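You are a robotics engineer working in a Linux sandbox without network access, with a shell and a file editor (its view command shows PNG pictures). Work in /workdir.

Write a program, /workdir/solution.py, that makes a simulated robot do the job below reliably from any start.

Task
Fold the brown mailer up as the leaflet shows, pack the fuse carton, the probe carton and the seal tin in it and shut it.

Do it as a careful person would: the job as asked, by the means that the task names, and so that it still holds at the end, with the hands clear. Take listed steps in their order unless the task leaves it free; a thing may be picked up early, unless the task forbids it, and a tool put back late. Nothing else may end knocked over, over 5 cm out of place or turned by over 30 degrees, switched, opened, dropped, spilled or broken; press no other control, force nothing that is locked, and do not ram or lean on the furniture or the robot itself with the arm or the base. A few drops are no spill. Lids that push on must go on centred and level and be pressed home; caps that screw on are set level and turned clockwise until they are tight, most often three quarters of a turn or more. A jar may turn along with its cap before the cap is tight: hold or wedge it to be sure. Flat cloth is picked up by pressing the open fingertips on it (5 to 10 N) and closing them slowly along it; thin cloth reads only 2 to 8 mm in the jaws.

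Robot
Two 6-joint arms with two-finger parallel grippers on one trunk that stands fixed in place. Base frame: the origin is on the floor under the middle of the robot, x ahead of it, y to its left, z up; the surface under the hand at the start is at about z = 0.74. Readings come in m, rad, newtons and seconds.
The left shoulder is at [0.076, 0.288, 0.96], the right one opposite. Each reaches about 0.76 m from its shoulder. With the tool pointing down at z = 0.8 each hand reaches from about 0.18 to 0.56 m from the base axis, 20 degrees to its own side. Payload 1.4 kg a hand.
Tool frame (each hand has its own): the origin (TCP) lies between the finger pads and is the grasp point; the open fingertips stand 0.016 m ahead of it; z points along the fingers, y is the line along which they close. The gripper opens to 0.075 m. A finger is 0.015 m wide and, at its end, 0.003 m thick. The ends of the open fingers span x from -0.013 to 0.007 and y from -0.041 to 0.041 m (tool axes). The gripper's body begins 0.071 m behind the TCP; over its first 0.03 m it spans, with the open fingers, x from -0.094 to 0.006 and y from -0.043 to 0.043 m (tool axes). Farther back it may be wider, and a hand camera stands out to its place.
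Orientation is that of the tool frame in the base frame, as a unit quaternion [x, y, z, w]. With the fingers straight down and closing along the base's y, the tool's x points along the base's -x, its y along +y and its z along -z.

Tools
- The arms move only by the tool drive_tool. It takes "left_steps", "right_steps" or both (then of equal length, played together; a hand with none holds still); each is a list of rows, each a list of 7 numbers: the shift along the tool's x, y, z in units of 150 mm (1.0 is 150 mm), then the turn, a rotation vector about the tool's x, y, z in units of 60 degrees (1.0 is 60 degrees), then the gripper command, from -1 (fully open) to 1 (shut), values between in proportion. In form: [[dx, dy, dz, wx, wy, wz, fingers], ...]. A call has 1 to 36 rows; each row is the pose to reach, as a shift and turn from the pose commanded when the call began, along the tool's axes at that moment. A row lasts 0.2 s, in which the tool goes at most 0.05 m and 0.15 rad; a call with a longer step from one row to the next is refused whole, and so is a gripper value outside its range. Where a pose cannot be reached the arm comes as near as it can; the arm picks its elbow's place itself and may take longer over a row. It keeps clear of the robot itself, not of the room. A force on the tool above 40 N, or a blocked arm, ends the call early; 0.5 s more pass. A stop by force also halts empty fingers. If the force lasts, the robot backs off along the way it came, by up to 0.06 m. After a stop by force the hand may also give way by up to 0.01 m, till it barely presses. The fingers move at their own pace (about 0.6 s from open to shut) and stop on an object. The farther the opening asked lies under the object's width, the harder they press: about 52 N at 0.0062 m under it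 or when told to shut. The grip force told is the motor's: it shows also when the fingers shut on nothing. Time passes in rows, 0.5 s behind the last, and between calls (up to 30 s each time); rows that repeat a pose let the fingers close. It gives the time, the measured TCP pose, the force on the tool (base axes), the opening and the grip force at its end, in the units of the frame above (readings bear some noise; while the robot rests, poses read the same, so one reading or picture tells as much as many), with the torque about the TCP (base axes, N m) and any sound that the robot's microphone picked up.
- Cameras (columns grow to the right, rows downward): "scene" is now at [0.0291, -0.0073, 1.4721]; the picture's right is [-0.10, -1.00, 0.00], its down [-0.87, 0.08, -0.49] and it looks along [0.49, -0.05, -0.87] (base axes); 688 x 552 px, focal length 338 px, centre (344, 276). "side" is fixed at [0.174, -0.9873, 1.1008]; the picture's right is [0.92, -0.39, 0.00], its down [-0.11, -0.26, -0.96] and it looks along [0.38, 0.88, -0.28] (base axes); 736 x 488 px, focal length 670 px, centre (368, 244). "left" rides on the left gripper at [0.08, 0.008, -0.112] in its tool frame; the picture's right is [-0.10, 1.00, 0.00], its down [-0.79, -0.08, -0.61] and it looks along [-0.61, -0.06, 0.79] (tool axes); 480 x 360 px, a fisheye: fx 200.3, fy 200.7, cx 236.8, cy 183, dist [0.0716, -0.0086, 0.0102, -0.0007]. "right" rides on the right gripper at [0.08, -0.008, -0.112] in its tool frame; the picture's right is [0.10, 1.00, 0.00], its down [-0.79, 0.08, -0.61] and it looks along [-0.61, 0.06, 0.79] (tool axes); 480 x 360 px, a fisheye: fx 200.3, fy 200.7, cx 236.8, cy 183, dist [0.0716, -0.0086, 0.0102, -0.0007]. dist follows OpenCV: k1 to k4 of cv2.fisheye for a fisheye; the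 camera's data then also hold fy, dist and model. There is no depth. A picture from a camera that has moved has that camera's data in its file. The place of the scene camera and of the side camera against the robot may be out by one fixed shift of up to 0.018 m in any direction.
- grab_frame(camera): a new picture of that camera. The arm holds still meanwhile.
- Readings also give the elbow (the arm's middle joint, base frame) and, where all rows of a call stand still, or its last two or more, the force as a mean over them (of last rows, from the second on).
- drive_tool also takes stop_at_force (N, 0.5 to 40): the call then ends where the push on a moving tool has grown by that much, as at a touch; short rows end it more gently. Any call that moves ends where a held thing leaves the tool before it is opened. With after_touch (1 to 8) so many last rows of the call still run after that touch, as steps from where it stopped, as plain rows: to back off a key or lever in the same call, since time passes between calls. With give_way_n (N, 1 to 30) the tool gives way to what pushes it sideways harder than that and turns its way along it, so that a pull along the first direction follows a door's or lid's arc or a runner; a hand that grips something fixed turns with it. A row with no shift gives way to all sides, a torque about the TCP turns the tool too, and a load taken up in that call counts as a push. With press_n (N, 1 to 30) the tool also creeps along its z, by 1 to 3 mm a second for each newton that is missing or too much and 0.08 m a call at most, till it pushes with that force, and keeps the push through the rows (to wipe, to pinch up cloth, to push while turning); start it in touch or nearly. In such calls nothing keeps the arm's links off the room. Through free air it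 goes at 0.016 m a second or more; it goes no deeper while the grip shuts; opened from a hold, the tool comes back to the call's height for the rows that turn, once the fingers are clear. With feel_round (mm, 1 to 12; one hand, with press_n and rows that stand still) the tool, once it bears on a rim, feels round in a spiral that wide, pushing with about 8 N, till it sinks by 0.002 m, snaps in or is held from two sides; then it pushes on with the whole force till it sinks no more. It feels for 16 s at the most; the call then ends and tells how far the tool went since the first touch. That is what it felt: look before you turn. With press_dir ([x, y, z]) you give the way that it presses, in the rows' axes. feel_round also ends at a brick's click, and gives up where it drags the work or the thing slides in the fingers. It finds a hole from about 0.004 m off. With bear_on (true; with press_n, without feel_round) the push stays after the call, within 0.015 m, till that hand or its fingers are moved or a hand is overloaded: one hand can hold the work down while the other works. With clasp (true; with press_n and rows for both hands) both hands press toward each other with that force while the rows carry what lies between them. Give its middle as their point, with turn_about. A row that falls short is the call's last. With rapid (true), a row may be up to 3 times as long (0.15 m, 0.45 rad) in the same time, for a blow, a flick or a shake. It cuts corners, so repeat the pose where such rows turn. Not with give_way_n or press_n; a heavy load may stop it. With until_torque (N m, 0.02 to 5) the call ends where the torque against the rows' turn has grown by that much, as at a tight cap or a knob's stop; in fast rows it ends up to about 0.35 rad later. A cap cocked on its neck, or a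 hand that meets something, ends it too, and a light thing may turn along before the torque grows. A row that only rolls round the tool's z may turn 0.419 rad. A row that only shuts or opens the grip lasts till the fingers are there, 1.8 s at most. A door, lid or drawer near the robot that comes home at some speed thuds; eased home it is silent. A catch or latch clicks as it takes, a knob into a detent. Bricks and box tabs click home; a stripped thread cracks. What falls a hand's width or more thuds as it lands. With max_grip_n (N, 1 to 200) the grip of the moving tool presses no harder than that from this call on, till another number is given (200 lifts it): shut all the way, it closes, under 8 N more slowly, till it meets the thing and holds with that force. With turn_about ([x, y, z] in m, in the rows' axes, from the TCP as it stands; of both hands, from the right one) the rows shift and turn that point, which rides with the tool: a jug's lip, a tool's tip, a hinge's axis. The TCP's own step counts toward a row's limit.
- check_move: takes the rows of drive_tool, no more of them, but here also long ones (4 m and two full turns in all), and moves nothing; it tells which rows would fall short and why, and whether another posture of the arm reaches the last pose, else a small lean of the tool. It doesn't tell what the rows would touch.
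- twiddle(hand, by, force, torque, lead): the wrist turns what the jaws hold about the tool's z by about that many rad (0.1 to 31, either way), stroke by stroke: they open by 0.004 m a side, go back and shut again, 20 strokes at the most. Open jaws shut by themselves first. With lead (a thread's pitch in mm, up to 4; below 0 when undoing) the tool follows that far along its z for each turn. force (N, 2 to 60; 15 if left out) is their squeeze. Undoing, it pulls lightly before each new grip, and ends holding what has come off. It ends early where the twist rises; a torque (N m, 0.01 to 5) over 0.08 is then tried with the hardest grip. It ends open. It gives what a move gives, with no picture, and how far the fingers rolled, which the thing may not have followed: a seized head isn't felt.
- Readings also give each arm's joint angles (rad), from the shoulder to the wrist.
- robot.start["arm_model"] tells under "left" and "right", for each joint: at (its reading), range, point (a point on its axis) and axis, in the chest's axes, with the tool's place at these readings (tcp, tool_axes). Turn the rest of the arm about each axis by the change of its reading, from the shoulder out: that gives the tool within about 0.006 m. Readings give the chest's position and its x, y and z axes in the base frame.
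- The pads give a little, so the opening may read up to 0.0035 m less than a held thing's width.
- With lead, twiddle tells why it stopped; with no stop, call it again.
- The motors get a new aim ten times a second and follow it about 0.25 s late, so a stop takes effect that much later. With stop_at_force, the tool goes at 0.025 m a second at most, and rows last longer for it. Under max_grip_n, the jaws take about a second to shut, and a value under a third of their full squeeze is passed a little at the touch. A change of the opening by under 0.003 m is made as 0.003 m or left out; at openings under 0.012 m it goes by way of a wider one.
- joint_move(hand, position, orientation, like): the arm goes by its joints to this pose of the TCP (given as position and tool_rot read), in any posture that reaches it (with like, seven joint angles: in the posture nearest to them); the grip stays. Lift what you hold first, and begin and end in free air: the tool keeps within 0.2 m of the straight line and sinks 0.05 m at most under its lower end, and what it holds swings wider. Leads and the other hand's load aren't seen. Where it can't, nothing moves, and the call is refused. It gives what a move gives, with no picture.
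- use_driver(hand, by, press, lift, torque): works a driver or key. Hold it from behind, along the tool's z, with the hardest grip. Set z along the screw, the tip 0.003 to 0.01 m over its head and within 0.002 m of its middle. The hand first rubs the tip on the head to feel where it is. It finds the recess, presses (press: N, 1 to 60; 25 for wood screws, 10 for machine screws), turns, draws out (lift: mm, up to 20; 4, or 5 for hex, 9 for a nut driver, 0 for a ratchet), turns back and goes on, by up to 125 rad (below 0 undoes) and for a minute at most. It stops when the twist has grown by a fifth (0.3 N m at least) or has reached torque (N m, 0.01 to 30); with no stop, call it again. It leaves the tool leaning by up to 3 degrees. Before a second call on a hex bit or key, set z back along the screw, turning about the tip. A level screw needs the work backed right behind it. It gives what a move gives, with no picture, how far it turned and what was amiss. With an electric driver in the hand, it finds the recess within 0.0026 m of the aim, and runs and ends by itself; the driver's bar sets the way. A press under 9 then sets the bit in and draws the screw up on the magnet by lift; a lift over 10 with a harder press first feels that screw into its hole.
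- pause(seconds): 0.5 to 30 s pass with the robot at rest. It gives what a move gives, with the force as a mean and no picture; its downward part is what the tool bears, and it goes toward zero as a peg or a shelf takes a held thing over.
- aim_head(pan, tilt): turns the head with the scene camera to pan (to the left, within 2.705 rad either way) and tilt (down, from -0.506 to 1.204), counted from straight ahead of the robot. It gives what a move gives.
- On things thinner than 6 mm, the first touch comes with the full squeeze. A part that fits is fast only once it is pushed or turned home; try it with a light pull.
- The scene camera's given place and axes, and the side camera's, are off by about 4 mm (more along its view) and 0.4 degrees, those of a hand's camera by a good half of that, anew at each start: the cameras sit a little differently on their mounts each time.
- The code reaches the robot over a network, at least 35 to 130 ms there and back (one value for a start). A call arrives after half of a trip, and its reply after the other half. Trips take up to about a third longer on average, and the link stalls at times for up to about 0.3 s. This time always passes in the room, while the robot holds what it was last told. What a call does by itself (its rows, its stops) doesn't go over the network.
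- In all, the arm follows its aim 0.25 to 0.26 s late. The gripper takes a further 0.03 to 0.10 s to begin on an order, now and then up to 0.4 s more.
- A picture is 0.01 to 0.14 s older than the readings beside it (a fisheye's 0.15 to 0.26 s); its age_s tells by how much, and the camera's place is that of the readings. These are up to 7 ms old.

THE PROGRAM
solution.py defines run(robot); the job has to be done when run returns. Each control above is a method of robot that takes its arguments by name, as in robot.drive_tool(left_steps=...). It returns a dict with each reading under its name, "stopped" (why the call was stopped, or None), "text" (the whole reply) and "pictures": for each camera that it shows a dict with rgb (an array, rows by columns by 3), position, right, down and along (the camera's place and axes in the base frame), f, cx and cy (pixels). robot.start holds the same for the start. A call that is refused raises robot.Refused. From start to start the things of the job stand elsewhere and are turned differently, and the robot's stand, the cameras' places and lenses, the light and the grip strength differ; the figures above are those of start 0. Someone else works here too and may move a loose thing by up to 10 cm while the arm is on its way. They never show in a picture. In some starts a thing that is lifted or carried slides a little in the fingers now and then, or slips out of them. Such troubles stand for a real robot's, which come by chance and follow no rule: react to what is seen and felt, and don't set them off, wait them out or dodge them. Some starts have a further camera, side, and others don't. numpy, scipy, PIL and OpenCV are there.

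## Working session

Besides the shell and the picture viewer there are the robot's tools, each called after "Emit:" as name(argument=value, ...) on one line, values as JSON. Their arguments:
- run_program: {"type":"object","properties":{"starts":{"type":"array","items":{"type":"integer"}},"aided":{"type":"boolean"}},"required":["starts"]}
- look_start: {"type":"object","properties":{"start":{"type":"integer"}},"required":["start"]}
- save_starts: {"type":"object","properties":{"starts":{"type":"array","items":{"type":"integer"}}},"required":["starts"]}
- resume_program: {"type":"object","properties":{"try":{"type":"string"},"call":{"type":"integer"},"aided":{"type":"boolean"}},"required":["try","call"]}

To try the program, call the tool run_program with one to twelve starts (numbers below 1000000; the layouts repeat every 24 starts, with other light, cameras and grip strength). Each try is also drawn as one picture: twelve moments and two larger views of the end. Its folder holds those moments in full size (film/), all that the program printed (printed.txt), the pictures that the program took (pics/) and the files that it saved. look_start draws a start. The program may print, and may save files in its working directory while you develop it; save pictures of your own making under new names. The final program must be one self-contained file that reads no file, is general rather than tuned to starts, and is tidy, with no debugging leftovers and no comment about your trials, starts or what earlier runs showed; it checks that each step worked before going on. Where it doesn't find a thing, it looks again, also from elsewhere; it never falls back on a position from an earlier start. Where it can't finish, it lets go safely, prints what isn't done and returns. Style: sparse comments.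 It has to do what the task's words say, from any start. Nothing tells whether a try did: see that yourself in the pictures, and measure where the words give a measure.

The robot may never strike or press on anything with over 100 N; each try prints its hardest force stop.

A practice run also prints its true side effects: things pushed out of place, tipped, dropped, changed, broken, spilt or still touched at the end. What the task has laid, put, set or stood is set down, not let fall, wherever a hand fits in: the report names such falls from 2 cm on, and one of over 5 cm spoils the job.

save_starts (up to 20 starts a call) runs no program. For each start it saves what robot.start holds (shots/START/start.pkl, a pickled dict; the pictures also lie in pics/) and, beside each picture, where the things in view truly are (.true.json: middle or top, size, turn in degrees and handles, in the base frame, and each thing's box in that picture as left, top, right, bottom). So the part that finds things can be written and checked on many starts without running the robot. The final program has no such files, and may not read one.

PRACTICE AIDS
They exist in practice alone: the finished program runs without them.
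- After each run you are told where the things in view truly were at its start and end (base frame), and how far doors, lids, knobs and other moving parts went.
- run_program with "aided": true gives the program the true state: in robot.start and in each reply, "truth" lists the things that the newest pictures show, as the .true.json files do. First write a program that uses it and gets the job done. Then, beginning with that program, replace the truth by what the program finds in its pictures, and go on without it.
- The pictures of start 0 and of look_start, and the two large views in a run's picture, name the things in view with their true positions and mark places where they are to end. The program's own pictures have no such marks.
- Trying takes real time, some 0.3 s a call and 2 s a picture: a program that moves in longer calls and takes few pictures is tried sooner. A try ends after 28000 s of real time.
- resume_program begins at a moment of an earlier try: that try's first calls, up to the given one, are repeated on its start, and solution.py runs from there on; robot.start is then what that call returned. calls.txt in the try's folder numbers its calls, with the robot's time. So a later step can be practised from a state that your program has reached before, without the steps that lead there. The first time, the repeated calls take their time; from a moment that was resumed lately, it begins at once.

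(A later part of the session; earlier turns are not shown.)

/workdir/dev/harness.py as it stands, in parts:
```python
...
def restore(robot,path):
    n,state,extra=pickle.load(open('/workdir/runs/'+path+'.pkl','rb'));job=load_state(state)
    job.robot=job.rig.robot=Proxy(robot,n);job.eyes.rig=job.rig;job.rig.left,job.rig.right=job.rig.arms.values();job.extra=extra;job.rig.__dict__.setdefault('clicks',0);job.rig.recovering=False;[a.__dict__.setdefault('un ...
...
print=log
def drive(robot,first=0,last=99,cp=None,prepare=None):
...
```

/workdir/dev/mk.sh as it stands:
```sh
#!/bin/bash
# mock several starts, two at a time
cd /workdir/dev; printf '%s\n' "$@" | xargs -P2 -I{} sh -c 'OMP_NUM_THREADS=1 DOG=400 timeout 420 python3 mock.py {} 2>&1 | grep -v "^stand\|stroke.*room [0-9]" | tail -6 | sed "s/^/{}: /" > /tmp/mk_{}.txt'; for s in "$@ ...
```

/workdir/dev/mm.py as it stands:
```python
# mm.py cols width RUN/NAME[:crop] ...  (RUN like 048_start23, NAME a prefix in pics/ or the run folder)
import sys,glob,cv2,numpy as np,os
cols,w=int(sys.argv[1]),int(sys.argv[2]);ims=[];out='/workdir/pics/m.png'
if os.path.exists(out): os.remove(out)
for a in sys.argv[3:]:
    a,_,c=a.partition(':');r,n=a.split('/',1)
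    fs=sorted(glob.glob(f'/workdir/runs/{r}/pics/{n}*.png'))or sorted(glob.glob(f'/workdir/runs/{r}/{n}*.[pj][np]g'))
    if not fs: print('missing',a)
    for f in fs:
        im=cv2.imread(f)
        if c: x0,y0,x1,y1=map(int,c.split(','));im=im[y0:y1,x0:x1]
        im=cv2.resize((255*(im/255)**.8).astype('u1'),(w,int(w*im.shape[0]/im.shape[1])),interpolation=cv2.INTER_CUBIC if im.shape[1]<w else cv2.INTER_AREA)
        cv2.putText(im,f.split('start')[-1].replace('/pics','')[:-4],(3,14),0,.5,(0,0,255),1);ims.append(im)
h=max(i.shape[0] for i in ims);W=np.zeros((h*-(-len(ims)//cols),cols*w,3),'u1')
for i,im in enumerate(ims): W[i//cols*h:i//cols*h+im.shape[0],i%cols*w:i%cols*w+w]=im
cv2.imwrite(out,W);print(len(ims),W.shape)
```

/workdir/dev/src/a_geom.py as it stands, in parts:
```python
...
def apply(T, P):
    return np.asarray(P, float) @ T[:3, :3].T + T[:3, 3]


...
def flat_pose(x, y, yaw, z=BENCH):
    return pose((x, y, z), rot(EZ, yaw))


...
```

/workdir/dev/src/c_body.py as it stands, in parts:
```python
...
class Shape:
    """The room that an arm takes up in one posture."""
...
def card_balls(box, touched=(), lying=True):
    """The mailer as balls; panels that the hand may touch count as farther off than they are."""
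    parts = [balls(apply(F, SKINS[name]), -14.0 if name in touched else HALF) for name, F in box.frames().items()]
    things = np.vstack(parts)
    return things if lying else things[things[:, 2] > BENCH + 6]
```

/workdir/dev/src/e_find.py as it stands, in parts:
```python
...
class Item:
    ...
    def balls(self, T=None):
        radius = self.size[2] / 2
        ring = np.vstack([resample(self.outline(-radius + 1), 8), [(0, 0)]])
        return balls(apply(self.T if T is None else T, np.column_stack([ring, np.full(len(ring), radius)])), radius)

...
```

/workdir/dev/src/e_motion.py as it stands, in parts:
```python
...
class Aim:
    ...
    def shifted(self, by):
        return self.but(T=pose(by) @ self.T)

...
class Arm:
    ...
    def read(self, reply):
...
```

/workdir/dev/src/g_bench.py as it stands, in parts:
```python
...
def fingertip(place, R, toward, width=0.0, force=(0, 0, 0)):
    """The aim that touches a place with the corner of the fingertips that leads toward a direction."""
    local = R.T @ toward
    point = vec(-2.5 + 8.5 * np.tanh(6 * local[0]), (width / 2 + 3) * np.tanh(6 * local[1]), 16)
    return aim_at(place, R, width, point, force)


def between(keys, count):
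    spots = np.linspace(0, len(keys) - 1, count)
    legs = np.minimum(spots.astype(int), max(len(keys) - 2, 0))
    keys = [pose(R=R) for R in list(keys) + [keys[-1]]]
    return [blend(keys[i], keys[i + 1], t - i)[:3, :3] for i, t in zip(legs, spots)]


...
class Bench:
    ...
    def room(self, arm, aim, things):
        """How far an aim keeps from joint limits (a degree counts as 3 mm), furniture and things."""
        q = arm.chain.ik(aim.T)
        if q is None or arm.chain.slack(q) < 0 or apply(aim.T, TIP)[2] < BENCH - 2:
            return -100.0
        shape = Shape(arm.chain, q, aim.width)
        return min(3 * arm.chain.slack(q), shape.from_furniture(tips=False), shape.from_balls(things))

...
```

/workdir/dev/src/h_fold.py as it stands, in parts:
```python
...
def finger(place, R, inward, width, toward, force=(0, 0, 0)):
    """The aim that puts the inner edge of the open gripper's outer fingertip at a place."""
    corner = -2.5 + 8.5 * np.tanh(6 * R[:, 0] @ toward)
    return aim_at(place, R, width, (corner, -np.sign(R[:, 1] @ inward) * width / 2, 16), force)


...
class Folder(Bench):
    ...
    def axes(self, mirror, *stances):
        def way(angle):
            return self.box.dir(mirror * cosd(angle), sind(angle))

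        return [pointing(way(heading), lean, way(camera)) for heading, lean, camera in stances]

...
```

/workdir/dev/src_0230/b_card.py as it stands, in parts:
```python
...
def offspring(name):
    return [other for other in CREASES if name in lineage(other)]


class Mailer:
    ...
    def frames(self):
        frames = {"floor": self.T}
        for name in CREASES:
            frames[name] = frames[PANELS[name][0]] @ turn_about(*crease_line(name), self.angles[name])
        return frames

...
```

```bash
cd /workdir; grep -h "fit " runs/049_start{0,17,23}/out.txt | grep -o "\(back\|front\)=[0-9]*" | tr '\n' ' ' | cut -c1-900; cat > /tmp/t2.py <<'E'
import os; os.chdir('/tmp')
exec(open('/workdir/dev/harness.py').read()); print=builtins.print
class R: 
    start={}; Refused=Exception
job=restore(R(),'049_start8/cp_6');L,Rr=job.rig.left,job.rig.right
job.box=job.box.but({'back':84,'lid':4,'tuck':18,'front':10},flat_pose(438,3,-90))
angles=np.linspace(10,138,12);inward=job.box.dir(0,1)
held=np.vstack([job.fixtures,card_balls(job.box.but({'front':138}),(),False),card_balls(job.box.but({'front':110}),(),False),card_balls(job.box.but({'front':125}),(),False)])
boxes=[job.box.but({'front':a}) for a in angles];th=[np.vstack([job.fixtures,card_balls(b,offspring('front'),False)]) for b in boxes]
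def rooms(v):
    aim=fingertip(job.box.at(v[0],v[1],3),job.axes(1,v[2:5])[0],-EZ);r=[job.room(L,aim,held)]
    if r[0]<-50: return r
    P=Shape(L.chain,L.chain.ik(aim.T),0).balls()+(0,0,0,14)
    for i,(b,t,Rm) in enumerate(zip(boxes,th,between(job.axes(1,v[6:9],v[9:12],v[12:15]),12))):
        F=b.frames()['front'];p=apply(F,(v[5],-116,0 if i else -10));p[2]=max(p[2],744)
        a=finger(p,Rm,inward,36,F[:3,2]-EZ);r.append(job.room(Rr,a,np.vstack([t,P])))
        if i==0: r.append(job.room(Rr,a.shifted(-26*inward+2*EZ),np.vstack([t,P]))+12)
    return r
v0=np.array([21,25,10,47,180,59,100,45,0,134,50,-7,164,57,-14.]);print(np.round(rooms(v0)))
def score(v): return min(min(rooms(v)),10)-.04*np.linalg.norm(v-v0)-max(0,v[5]-66)-max(0,v[3]-47)
rng=np.random.default_rng(int(sys.argv[1]));v=v0.copy();b=score(v)
for s in np.geomspace(6,.7,1500):
    w=v+s*rng.standard_normal(15)*(rng.random(15)<.4);c=score(w)
    if c>b: v,b=w,c
v=v.round();print(v,np.round(rooms(v)))
E
for i in 1 2; do OMP_NUM_THREADS=1 python3 /tmp/t2.py $i & done; wait
```

```text
front=6 front=16 back=35 back=79 front=14 back=81 front=65 back=78 front=65 front=65 front=69 back=77 front=66 back=73 front=75 back=74 front=75 back=73 front=85 front=85 front=6 front=17 back=34 back=79 front=13 back=81 front=84 back=80 front=79 back=80 front=79 back=75 front=77 back=75 front=77 back=74 front=86 front=86 front=86 front=83 front=83 front=86 front=85 front=86 front=6 front=18 back=33 back=79 front=13 back=80 front=65 back=79 front=68 front=71 front=72 back=78 front=72 back=73 front=75 back=73 front=75 back=72 front=87 
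[-16.   6.  -7.  12.  12.  14.  16.  16.   7.   5.   2.   3.   6.   8.]
[ 13.  20.  13.  44. 174.  61. 103.  42.   0. 136.  50.  -6. 166.  57. -13.] [-0. 12.  3. 12. 11. 13. 10.  5.  3.  2.  3.  4.  6.  9.]
[-16.   6.  -7.  12.  12.  14.  16.  16.   7.   5.   2.   3.   6.   8.]
[ 18.  22.  14.  44. 175.  65.  99.  42.  -0. 134.  53. -10. 164.  59. -15.] [ 0. 12.  2. 12. 11. 14. 12.  7.  5.  4.  4.  5.  6.  9.]
```

```bash
cd /workdir; grep -h "^stand" runs/049_start*/out.txt runs/048_start*/out.txt | cut -c1-70; ls runs/049_start*/out.txt runs/048_start*/out.txt | tr '\n' ' '; python3 dev/mm.py 2 750 049_start9/fit_77_scene:100,100,1276,900 049_start16/fit_100_scene:100,100,1276,900; cat dev/src/e_find.py
```

```text
stand [ 665.  -192.5] -95.0 limits [ 188.   748.  -658.9  594. ] doubt
stand [ 597.5 -205. ] -93.0 limits [ 206.   766.  -672.4  632. ] doubt
stand [ 687.5 -142.5] -97.0 limits [ 200.   760.  -607.3  682. ] doubt
stand [690. -30.] -109.0 limits [ 238.   798.  -474.7  742. ] doubt [n
stand [ 720.  -207.5] -86.0 limits [ 292.   852.  -674.5  590. ] doubt
stand [632.5 -50. ] -108.0 limits [ 185.   745.  -497.1  644. ] doubt 
stand [ 545. -215.] -74.0 limits [ 185.   745.  -666.4  640. ] doubt [
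stand [560.  -22.5] -83.0 limits [ 192.   752.  -487.3  738. ] doubt [
stand [ 665.  -192.5] -95.0 limits [ 188.   748.  -658.9  594. ] doubt
stand [ 650. -200.] -80.0 limits [ 185.   745.  -661.5  640. ] doubt [
stand [632.5 -50. ] -108.0 limits [ 185.   745.  -497.1  644. ] doubt 
stand [557.5 -95. ] -75.0 limits [ 185.   745.  -548.4  748. ] doubt [
runs/048_start0/out.txt runs/048_start10/out.txt runs/048_start23/out.txt runs/048_start7/out.txt runs/049_start0/out.txt runs/049_start11/out.txt runs/049_start16/out.txt runs/049_start17/out.txt runs/049_start20/out.txt runs/049_start23/out.txt runs/049_start8/out.txt runs/049_start9/out.txt 2 (510, 1500, 3)


class Plan:
    """The bench seen from above, as a grid of cells on which pictures and outlines can be compared."""

    def __init__(self, step, height=0.0, xs=(60, 1040), ys=(-800, 800)):
        self.step, self.corner = step, vec(xs[0], ys[0])
        x, y = np.meshgrid(np.arange(*xs, step), np.arange(*ys, step))
        self.points = np.stack([x, y, np.full(x.shape, BENCH + height)], -1)

    def of(self, pic, image):
        uv = pic.project(self.points)
        return pic.sample(image.astype(np.float32), uv) * pic.in_view(uv)

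    def stencil(self, outlines, yaw, radius):
        half = int(radius / self.step)
        mask = np.zeros((2 * half + 1,) * 2, np.uint8)
        for outline in outlines:
            cells = np.array(outline, float)[:, :2] @ rot(EZ, yaw)[:2, :2].T / self.step + half
            cv2.fillPoly(mask, [np.round(cells * 8).astype(np.int32)], 1, shift=3)
        return mask.astype(np.float32)

    def search(self, layers, yaws, radius, allowed=1.0):
        """The pose at which outlines cover most of their maps; each layer's mean counts toward the score."""
        best = (-np.inf, None)
        for yaw in yaws:
            score = 0.0
            for image, inside, outside in layers:
                stencil = self.stencil(inside, yaw, radius) * (1 - self.stencil(outside, yaw, radius))
                score = score + cv2.filter2D(image, -1, stencil / stencil.sum(), borderType=cv2.BORDER_CONSTANT)
            score = score * allowed
            cell = np.unravel_index(np.argmax(score), score.shape)
            best = max(best, (score[cell], flat_pose(*self.points[cell][:2], yaw)), key=lambda pair: pair[0])
        return best


def rectangle(xs, ys):
    return [(xs[0], ys[0]), (xs[1], ys[0]), (xs[1], ys[1]), (xs[0], ys[1])]


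def tones(pic):
    """Which pixels are clearly lighter than the bench, and which of these are white."""
    grey, plan = pic.colour.mean(2), Plan(8.0, 0, (320, 620), (-400, 500))
    bare = plan.of(pic, ~pic.card) > 0.99
    level = np.percentile(plan.of(pic, grey)[bare], 60) if bare.any() else np.median(grey)
    light = grey > 1.3 * level + 12
    return light, light & (np.abs(pic.warmth) < 0.19)


def find_blank(pics):
    plan = Plan(5.0)
    seen = sum(plan.of(pic, 2.0 * pic.card - 1) for pic in pics).clip(-1, 1)
    panels = [outline for _, _, _, outline in PANELS.values()]
    around = [np.array(outline) + shift for outline in panels for shift in product((-25, 25), repeat=2)]
    score, T = plan.search([(seen, panels, []), (-0.5 * seen, around, panels)], range(0, 360, 5), 360)
    return Mailer(T) if score > 0.5 else None


def find_bench(pic):
    """How near to the robot and how far to its left the bench is seen to reach."""
    light, white = tones(pic)

    def floor_lines(plan, axis):
        floor, bench = (plan.of(pic, mask & ~pic.card).sum(axis) for mask in (white, ~light))
        return plan.points.mean(axis)[(floor > 0.4 * bench) & (floor > 70), axis]

    near = max(floor_lines(Plan(2.0, 0, (150, 380), (-350, 450)), 0), default=179) + 6
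    return near, min(floor_lines(Plan(2.0, 0, (near + 30, near + 480), (400, 800)), 1), default=800) - 6


BOARD, BOARD_LEAN = (428.0, 305.0), 31.0


def on_board(points):
    return np.array([(a, b * sind(BOARD_LEAN), b * cosd(BOARD_LEAN)) for a, b in points])


def find_stand(pic):
    """The pose of the leaflet's stand: origin at the left end of its lower edge, x along that edge."""
    light, white = tones(pic)
    drawings = on_board((a + da, b + db) for a in (75, 215, 355) for b in (45, 130, 215)
                        for da, db in ((0, 0), (-18, 0), (18, 0), (0, -12), (0, 12)))
    gutters = on_board(product((10, 145, 285, 420), range(10, 260, 20)))
    margins = on_board(product(range(20, 420, 25), (6, 295)))
    before = block(range(20, 420, 25), [-10], [0])
    layers = [(cv2.GaussianBlur((2 * mask.astype(np.float32) - 1) * (pic.hidden == 0), (0, 0), 1.5), points)
              for mask, points in ((pic.card, drawings), (white, gutters), (white, margins), (~light, before))]
    best = (-np.inf, vec(720, -150, -95))
    for step, count in ((vec(10, 10, 3), vec(22, 30, 11)), (vec(2.5, 2.5, 1), vec(6, 6, 4))):
        xs, ys, yaws = (middle + s * np.arange(-n, n + 1) for middle, s, n in zip(best[1], step, count))
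        places = block(xs, ys, [BENCH])
        for yaw in yaws:
            score = sum(pic.sample(image, pic.project(places[:, None] + points @ rot(EZ, yaw).T)).mean(1) for image, points in layers)
            best = max(best, (score.max(), vec(*places[score.argmax(), :2], yaw)), key=lambda pair: pair[0])
    return flat_pose(*best[1]) if best[0] > 2 else None


def stand_balls(T):
    board = on_board(product(np.linspace(5, BOARD[0] - 5, 18), np.linspace(0, BOARD[1] - 5, 13))) + (0, 10, 0)
    return balls(apply(T, np.vstack([board, block([5], range(30, 190, 25), [0])])), 17.0)


def stand_piece(T):
    return apply(T, np.vstack([on_board(rectangle((0, BOARD[0]), (0, BOARD[1]))), block((0, BOARD[0]), [190], [0])]))


class Item:
    """One of the things to pack; its frame lies under its middle, with x along its length."""

    def __init__(self, name, size, colour):
        self.name, self.size, self.colour = name, vec(*size), colour
        self.round, self.T, self.packed = size[0] == size[1], None, False

    def outline(self, margin=0.0):
        a, b = self.size[:2] / 2 + margin
        return np.array([(a * cosd(t), a * sind(t)) for t in range(0, 360, 15)] if self.round else rectangle((-a, a), (-b, b)))

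    def corners(self, T=None):
        return apply(self.T if T is None else T, [(x, y, z) for x, y in self.outline() for z in (0, self.size[2])])

    def balls(self, T=None):
        radius = self.size[2] / 2
        ring = np.vstack([resample(self.outline(-radius + 1), 8), [(0, 0)]])
        return balls(apply(self.T if T is None else T, np.column_stack([ring, np.full(len(ring), radius)])), radius)

    def mask(self, pic):
        _, g, b = pic.colour.transpose(2, 0, 1)
        if self.colour == "white":
            return cv2.morphologyEx(tones(pic)[1].astype(np.uint8), cv2.MORPH_CLOSE, np.ones((3, 3), np.uint8)) > 0
        own = pic.warmth < -0.42 if self.colour == "blue" else (g + 8 > 1.7 * (b + 8)) & (pic.warmth > 0.7) & (g - b > 56)
        filled = np.zeros(pic.size, np.uint8)
        joined = cv2.morphologyEx(own.astype(np.uint8), cv2.MORPH_CLOSE, np.ones((5, 5), np.uint8))
        for contour in cv2.findContours(joined, cv2.RETR_EXTERNAL, cv2.CHAIN_APPROX_SIMPLE)[0]:
            cv2.fillConvexPoly(filled, cv2.convexHull(contour), 1)
        return filled > 0


def make_items():
    return [Item("probe carton", (85, 36, 20), "white"), Item("fuse carton", (72, 44, 16), "yellow"),
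            Item("seal tin", (53, 53, 16), "blue")]


def find_item(pics, item, limits, reach):
    """The pose of an item that lies flat within the bench's limits and within reach of where it was, or None."""
    plan, masks = Plan(3.0, item.size[2] - 3, *limits), [item.mask(pic) for pic in pics]
    views = sum(plan.of(pic, np.ones(pic.size)) for pic in pics)
    seen = sum(plan.of(pic, mask) for pic, mask in zip(pics, masks)) / np.maximum(views, 1)
    _, blob, sizes, _ = cv2.connectedComponentsWithStats((seen > 0.6).astype(np.uint8))
    seen *= (blob == 0) | (sizes[blob, cv2.CC_STAT_AREA] * plan.step ** 2 < 2.6 * item.size[0] * item.size[1])
    layers = [(1.3 * seen - 0.3 * np.minimum(views, 1), [item.outline()], []), (-1.6 * seen, [item.outline(22)], [item.outline(9)])]
    allowed = 1.0 if item.T is None else np.linalg.norm(plan.points - item.T[:3, 3], axis=2) < reach
    score, T = plan.search(layers, [0] if item.round else range(0, 180, 10), 85, allowed)
    if score < 0.36:
        return None
    ways = np.array([(cosd(t), sind(t)) for t in range(0, 360, 10)])

    def extent(pic, T):
        uv = pic.project(item.corners(T))
        return uv[(uv @ ways.T).argmax(0)]

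    for reach in (10.0, 6.0, 4.0):
        rows, misses = [np.diag([0.05, 0.05, 0.05])], [np.zeros(3)]
        for pic, mask in zip(pics, masks):
            near = np.zeros(pic.size, np.uint8)
            grown = apply(T, [(x, y, z) for x, y in item.outline(reach) for z in (0, item.size[2])])
            pic.fill(near, cv2.convexHull(pic.project(grown).astype(np.float32))[:, 0])
            pixels = np.argwhere(mask & (near > 0) & (pic.hidden == 0))[:, ::-1]
            if len(pixels) < 30:
                continue
            ends = extent(pic, T)
            ok = pic.in_view(ends) & pic.in_view(ends + 3 * ways)
            reached = np.sum(ends * ways, axis=1)
            nudges = [flat_pose(T[0, 3] + dx, T[1, 3] + dy, yaw_of(T) + turn) for dx, dy, turn in np.eye(3)]
            J = np.column_stack([np.sum(extent(pic, N) * ways, axis=1) - reached for N in nudges])
            miss = (pixels @ ways.T).max(0) + 0.3 - reached
            weight = ok / (1 + (miss / (0.3 * reach * np.linalg.norm(J[:, :2], axis=1).mean() + 1)) ** 2)
            rows.append(J * weight[:, None])
            misses.append(miss * weight)
        dx, dy, turn = np.linalg.lstsq(np.vstack(rows), np.concatenate(misses), None)[0]
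        T = flat_pose(T[0, 3] + dx, T[1, 3] + dy, yaw_of(T) + turn * (not item.round))
    return T
```

View /workdir/pics/m.png

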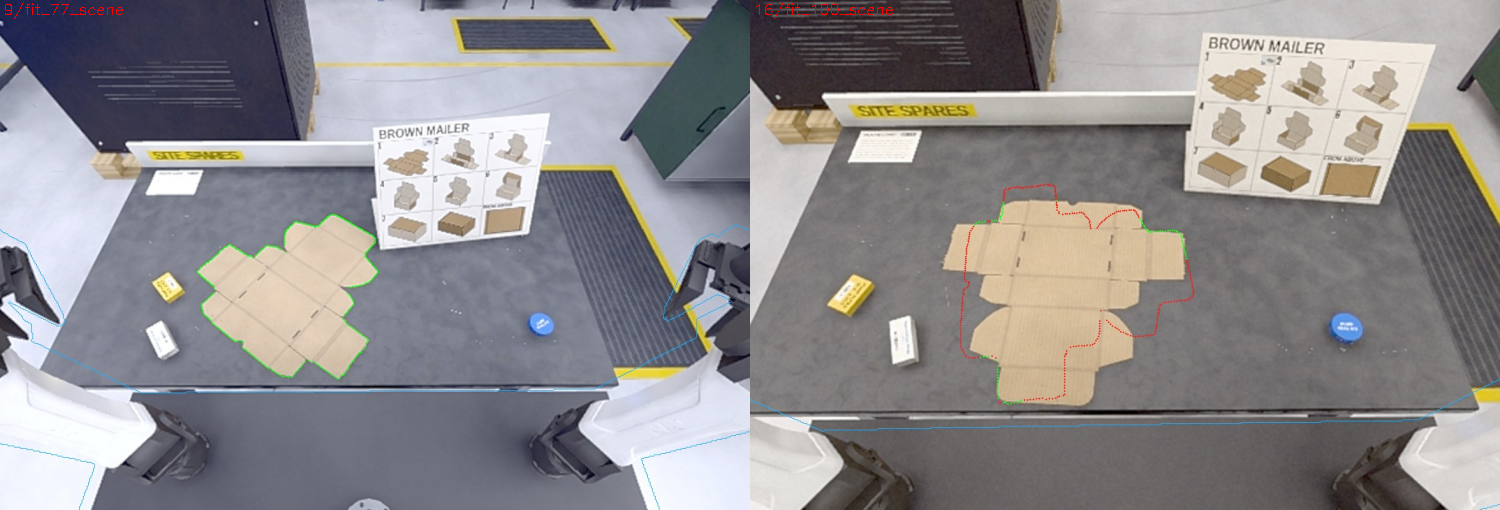

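```bash
cd /workdir; cat dev/src/d_vision.py dev/src/f_eyes.py; cat > solution.py <<'E'
exec(open('/workdir/dev/harness.py').read())
def run(robot):
    drive(robot,0,0)
E
dev/mk.sh 1 2
```

```text
class Picture:
    """A camera picture with its lens, its place and a map of how brown each pixel is."""

    def __init__(self, name, data, cast=None):
        self.name, self.rgb = name, np.asarray(data["rgb"])
        R = Rotation.from_matrix(np.column_stack([data["right"], data["down"], data["along"]])).as_matrix()
        self.T = pose(np.array(data["position"]) * 1000, R)
        self.f = vec(data["f"], data.get("fy", data["f"]))
        self.centre = vec(data["cx"], data["cy"]) - 0.5
        self.dist = np.array(data["dist"]) if data.get("model") == "fisheye" else None
        self.size = self.rgb.shape[:2]
        self.cast = self.colour_cast() if cast is None else cast
        self.colour = cv2.GaussianBlur(self.rgb.astype(np.float32), (0, 0), 0.7) / self.cast
        r, g, b = self.colour.transpose(2, 0, 1)
        self.warmth = np.log((r + 8) / (b + 8))
        self.brown = r - b
        self.card = (self.warmth > 0.2) & (self.warmth < 0.95) & (self.brown > 24) & (g > b) & (r > g)
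        self.hidden = np.zeros(self.size, np.uint8)
        self.spread = np.diag(vec(0.8, 0.8, 0.8, 0.003, 0.003, 0.003) ** 2)

    def colour_cast(self):
        px = cv2.blur(self.rgb.astype(np.float32), (5, 5))[::3, ::3].reshape(-1, 3)
        px = px[(px.min(1) > 25) & (px.max(1) < 245)]
        tint = np.log(px / px[:, 1:2])
        cold = tint[:, 0] - tint[:, 2] <= np.percentile(tint[:, 0] - tint[:, 2], 70)
        middle = np.median(tint[cold], axis=0)
        for _ in range(8):
            apart = np.linalg.norm(tint - middle, axis=1)
            middle = tint[apart < apart.min() + 0.09].mean(0)
        return np.exp(middle).astype(np.float32)

    def bend(self, theta):
        k, t2 = self.dist, theta ** 2
        return theta * (1 + t2 * (k[0] + t2 * (k[1] + t2 * (k[2] + t2 * k[3]))))

    def project(self, P):
        C = (np.asarray(P, float) - self.T[:3, 3]) @ self.T[:3, :3]
        if self.dist is None:
            return self.centre + self.f * C[..., :2] / np.maximum(C[..., 2:], 20)
        r = np.linalg.norm(C[..., :2], axis=-1, keepdims=True) + 1e-9
        theta = np.arctan2(r, C[..., 2:])
        return self.centre + self.f * C[..., :2] / r * (self.bend(np.minimum(theta, 1.45)) + np.maximum(theta - 1.45, 0))

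    def on_plane(self, uv, z):
        xy = (np.asarray(uv, float) - self.centre) / self.f
        if self.dist is not None:
            r = np.linalg.norm(xy, axis=-1, keepdims=True) + 1e-9
            theta = r.copy()
            for _ in range(12):
                theta -= 0.7 * (self.bend(theta) - r)
            xy = xy / r * np.tan(np.minimum(theta, 1.5))
        ray = np.concatenate([xy, np.ones_like(xy[..., :1])], -1) @ self.T[:3, :3].T
        return self.T[:3, 3] + ray * (z - self.T[2, 3]) / ray[..., 2:]

    def sample(self, image, uv, outside=0):
        uv = np.asarray(uv, np.float32)
        flat = uv if uv.ndim == 3 else uv[:, None]
        out = cv2.remap(image, flat, None, cv2.INTER_LINEAR, borderValue=outside)
        return out if uv.ndim == 3 else out[:, 0]

    def fill(self, mask, uv, value=1):
        cv2.fillPoly(mask, [np.round(np.clip(uv, -3000, 3000) * 8).astype(np.int32)], value, shift=3)

    def hide(self, pieces, margin):
        mask = np.zeros(self.size, np.uint8)
        for piece in pieces:
            P = edge_points(piece, 3)
            C = (P - self.T[:3, 3]) @ self.T[:3, :3]
            P = P[C[:, 2] > 0.1 * np.linalg.norm(C, axis=1)]
            if len(P) > 2:
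                self.fill(mask, cv2.convexHull(self.project(P).astype(np.float32))[:, 0])
        self.hidden |= cv2.dilate(mask, cv2.getStructuringElement(cv2.MORPH_ELLIPSE, (2 * margin + 1,) * 2))

    def in_view(self, uv):
        ok = self.sample(self.hidden.astype(np.float32), uv, outside=1) < 0.01
        if self.dist is not None:
            ok &= np.linalg.norm((uv - self.centre) / self.f, axis=-1) < 1.12
        return ok


def draw_mailer(pic, frames):
    mask = np.zeros(pic.size, np.uint8)
    for name, F in frames.items():
        pic.fill(mask, pic.project(apply(F, RIMS[name][1])))
    return mask


def mismatch(pics, box):
    """The number of pixels in which the pictures and the model disagree."""
    frames = box.frames()
    return sum(np.count_nonzero(((draw_mailer(pic, frames) > 0) != pic.card) & (pic.hidden == 0)) for pic in pics)


def relocate(pic, box):
    """The mailer, shifted and turned to where its silhouette covers most of the card in a picture."""
    seen = np.pad(((2 * pic.card.astype(np.float32) - 1) * (pic.hidden == 0))[::2, ::2], 32)
    best = (-np.inf, box)
    for turn in range(-42, 43, 6):
        T = box.T @ pose(R=rot(EZ, turn))
        score = cv2.matchTemplate(seen, draw_mailer(pic, box.but(T=T).frames())[::2, ::2].astype(np.float32), cv2.TM_CCORR)
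        shift = 2 * (vec(*np.unravel_index(score.argmax(), score.shape))[::-1] - 32)
        T[:3, 3] = pic.on_plane(pic.project(T[:3, 3]) + shift, BENCH)
        best = max(best, (score.max(), box.but(T=T)), key=lambda pair: pair[0])
    return best[1]


def outline_points(pic, frames):
    """Points of the mailer's silhouette in a picture: place, panel, pixel and outward direction."""
    P, ahead, beyond, panel = [], [], [], []
    for i, (name, F) in enumerate(frames.items()):
        rim = RIMS[name][0]
        p, t, n = apply(F, rim[:, :3]), rim[:, 3:6] @ F[:3, :3].T, rim[:, 6:] @ F[:3, :3].T
        sight = p - pic.T[:3, 3]
        normal = np.cross(sight, t)
        normal *= np.sign(np.sum(normal * n, axis=1, keepdims=True))
        normal /= np.linalg.norm(normal, axis=1, keepdims=True) + 1e-9
        p = p + HALF * np.sign(normal @ F[:3, 2])[:, None] * F[:3, 2]
        P.append(p)
        ahead.append(p + t)
        beyond.append(p + normal)
        panel.append(np.full(len(p), i))
    P, panel = np.vstack(P), np.concatenate(panel)
    uv = pic.project(P)
    t = pic.project(np.vstack(ahead)) - uv
    length = np.linalg.norm(t, axis=1) + 1e-9
    n = t[:, ::-1] * (1, -1) / length[:, None]
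    n *= np.sign(np.sum(n * (pic.project(np.vstack(beyond)) - uv), axis=1, keepdims=True))
    mask = draw_mailer(pic, frames).astype(np.float32)
    ok = (pic.sample(mask, uv + 2 * n) < 0.3) & (pic.sample(mask, uv + 4.5 * n) < 0.3)
    ok &= pic.in_view(uv) & pic.in_view(uv + 3 * n) & pic.in_view(uv - 3 * n)
    return P[ok], panel[ok], uv[ok], n[ok], np.minimum(length[ok] * 5 / 3, 1.0)


def find_edges(pic, uv, n, reach):
    """How far along n, in pixels, the card really ends; NaN where no edge shows."""
    s = np.arange(-reach - 3, reach + 3.1, 0.5)
    where = uv[:, None] + s[None, :, None] * n[:, None]
    profile = pic.sample(pic.brown, where)
    inside, outside = profile[:, :-12], profile[:, 12:]
    slope = profile[:, 4:-8] - profile[:, 8:-4]
    good = (inside > 22) & (outside < 0.55 * inside) & (slope > 5) & pic.in_view(where)[:, 12:]
    score = np.where(good, np.minimum(slope / np.maximum(inside, 1), 1), 0) * np.exp(-0.5 * (s[6:-6] / reach) ** 2)
    k = np.clip(score.argmax(1), 2, score.shape[1] - 3)
    rows, near = np.arange(len(k))[:, None], k[:, None] + np.arange(-2, 3)
    w = np.maximum(slope[rows, near] - 0.5 * slope[rows, near].max(1, keepdims=True), 0) + 1e-9
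    return np.where(score.max(1) > 0, (s[6:-6][near] * w).sum(1) / w.sum(1), np.nan)


def twisted(T, twist, centre):
    R = expm(twist[3:])
    return pose(centre + twist[:3] - R @ centre, R) @ T


def fit_mailer(pics, guess, shift=5.0, loose=None, lift=0.05, reach=(10, 7, 5, 3, 3, 2), spread=None):
    """Moves the model, its loose creases and the cameras until the silhouettes agree.

    shift is how far the mailer may have slid, loose tells by crease how far it may have turned.
    The result carries how sure each angle is and which share of each panel's rim was met."""
    loose = loose or {}
    names, order = list(loose), list(PANELS)
    m = 6 + len(names)
    sigma = np.r_[shift, shift, lift, lift / 80, lift / 80, shift / 120, np.radians([loose[k] for k in names])]
    prior = np.zeros((m + 6 * len(pics),) * 2)
    prior[:m, :m] = np.diag(sigma ** -2.0)
    prior[m:, m:] = np.linalg.inv(block_diag(*[pic.spread for pic in pics]) if spread is None else spread)
    moved = np.array([[k in lineage(panel) for k in names] for panel in order], float).reshape(len(order), -1)
    starts = [pic.T.copy() for pic in pics]
    x, box = np.zeros(len(prior)), guess.but()
    for r in reach:
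        frames = box.frames()
        H, g = prior.copy(), -prior @ x
        met, seen = np.zeros(len(order)), np.zeros(len(order))
        for i, pic in enumerate(pics):
            P, panel, uv, n, weight = outline_points(pic, frames)
            pic.match = 0.0
            if not len(P):
                continue
            d = find_edges(pic, uv, n, r)
            found = np.isfinite(d)
            d = np.where(found, d, 0)
            grad = np.column_stack([np.sum((pic.project(P + e) - uv) * n, axis=1) for e in np.eye(3)])
            J = np.zeros((len(P), len(x)))
            J[:, :3], J[:, 3:6] = grad, np.cross(P - box.T[:3, 3], grad)
            for j, k in enumerate(names):
                point, axis = crease_line(k)
                F = frames[k]
                J[:, 6 + j] = moved[panel, j] * (np.cross(P - apply(F, point), grad) @ (F[:3, :3] @ axis))
            J[:, m + 6 * i:m + 6 * i + 6] = -np.hstack([grad, np.cross(P - pic.T[:3, 3], grad)])
            w = found * weight / (1 + (d / (0.35 * r)) ** 2) ** 2 / (0.4 + 0.25 * r) ** 2
            H += J.T @ (J * w[:, None])
            g += J.T @ (w * d)
            pic.match = np.sum(weight * (found & (np.abs(d) < 1.5))) / max(weight.sum(), 1)
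            np.add.at(seen, panel, weight)
            np.add.at(met, panel, weight * (found & (np.abs(d) < 1.5)))
        x += np.linalg.solve(H, g)
        box = guess.but({k: guess.angles[k] + np.degrees(x[6 + j]) for j, k in enumerate(names)},
                        twisted(guess.T, x[:6], guess.T[:3, 3]))
        for i, pic in enumerate(pics):
            pic.T = twisted(starts[i], x[m + 6 * i:m + 6 * i + 6], starts[i][:3, 3])
    cov = np.linalg.inv(H)
    box.camera_shift, box.camera_cov = x[m:], cov[m:, m:]
    box.doubt = {k: np.degrees(np.sqrt(cov[6 + j, 6 + j])) for j, k in enumerate(names)}
    box.met, box.seen = dict(zip(order, met)), dict(zip(order, seen))
    box.match = met.sum() / max(seen.sum(), 1)
    return box


class Eyes:
    """Takes pictures, and learns from them how far the joints' readings and the cameras' places are off."""

    def __init__(self, rig):
        self.rig = rig
        arm = np.r_[np.radians([1.2, 1.0, 1.2, 2.5, 2.5, 3.0]), 2.5, 2.5, 2.5, 0.004, 0.004, 0.004]
        self.errors = np.zeros(30)
        self.cov = np.diag(np.r_[arm, arm, 10, 10, 10, 0.007, 0.007, 0.007] ** 2)

    def picture(self, name, data=None):
        pic = Picture(name, data or self.rig.robot.grab_frame(camera=name)["pictures"][name])
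        pic.given = pic.T.copy()
        self.place(pic)
        for arm in self.rig.arms.values():
            pieces = arm.shape().pieces()
            pic.hide(pieces[:3] if arm.name == name else pieces, 3 if name in (arm.name, "scene") else 5)
        pic.hide([PLATE], 3)
        return pic

    def place(self, pic):
        pic.gain = np.zeros((6, 30))
        if pic.name == "scene":
            R = pic.given[:3, :3]
            pic.T = pose(pic.given[:3, 3] + self.errors[24:27], R @ expm(self.errors[27:]))
            pic.gain[:, 24:] = block_diag(np.eye(3), R)
            pic.spread = np.diag(vec(0.3, 0.3, 0.3, 0.0004, 0.0004, 0.0004) ** 2)
            return
        arm, k = self.rig.arms[pic.name], 12 * HANDS.index(pic.name)
        q = arm.chain.ik(pic.given @ inv(arm.mount))
        q = arm.read_q if q is None else q
        T, J = arm.chain.jacobian(q + arm.error(q, arm.load()), arm.mount[:3, 3])
        pic.T = T @ arm.mount @ pose(self.errors[k + 6:k + 9], expm(self.errors[k + 9:k + 12]))
        pic.gain[:, k:k + 12] = np.hstack([J, block_diag(pic.T[:3, :3], pic.T[:3, :3])])

    def learn(self, pics, box, shift=15.0):
        """Fits the flat blank in pictures taken at one moment and refines the calibration by it."""
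        A = np.vstack([pic.gain for pic in pics])
        S = A @ self.cov @ A.T + 2 * block_diag(*[pic.spread for pic in pics])
        wide = np.sqrt(S.diagonal().reshape(-1, 6)[:, 3:].max()) > 0.02
        fitted = fit_mailer(pics, box, shift, reach=(25, 20, 14, 10, 7, 5, 3, 3, 2)[0 if wide else 3:], spread=S)
        good = [pic for pic in pics if pic.match > 0.8]
        if len(good) < len(pics):
            for pic in good:
                self.place(pic)
            return self.learn(good, box, shift) if good else None
        K = self.cov @ A.T @ np.linalg.inv(S)
        self.errors = self.errors + K @ fitted.camera_shift
        self.cov = self.cov - K @ (S - fitted.camera_cov) @ K.T
        for k, arm in enumerate(self.rig.arms.values()):
            before = arm.T
            arm.offset = self.errors[12 * k:12 * k + 6]
            arm.aim = arm.aim.but(T=arm.T @ inv(before) @ arm.aim.T)
        return fitted

    def doubt(self, arm, q):
        """How far off the fingertips may be in this posture, in mm."""
        k = 12 * HANDS.index(arm.name)
        J = arm.chain.jacobian(q, TIP)[1][:3]
        return np.sqrt(np.trace(J @ self.cov[k:k + 6, k:k + 6] @ J.T))
1:  cpu 5.729105234146118
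2:  cpu 7.421690940856934
```

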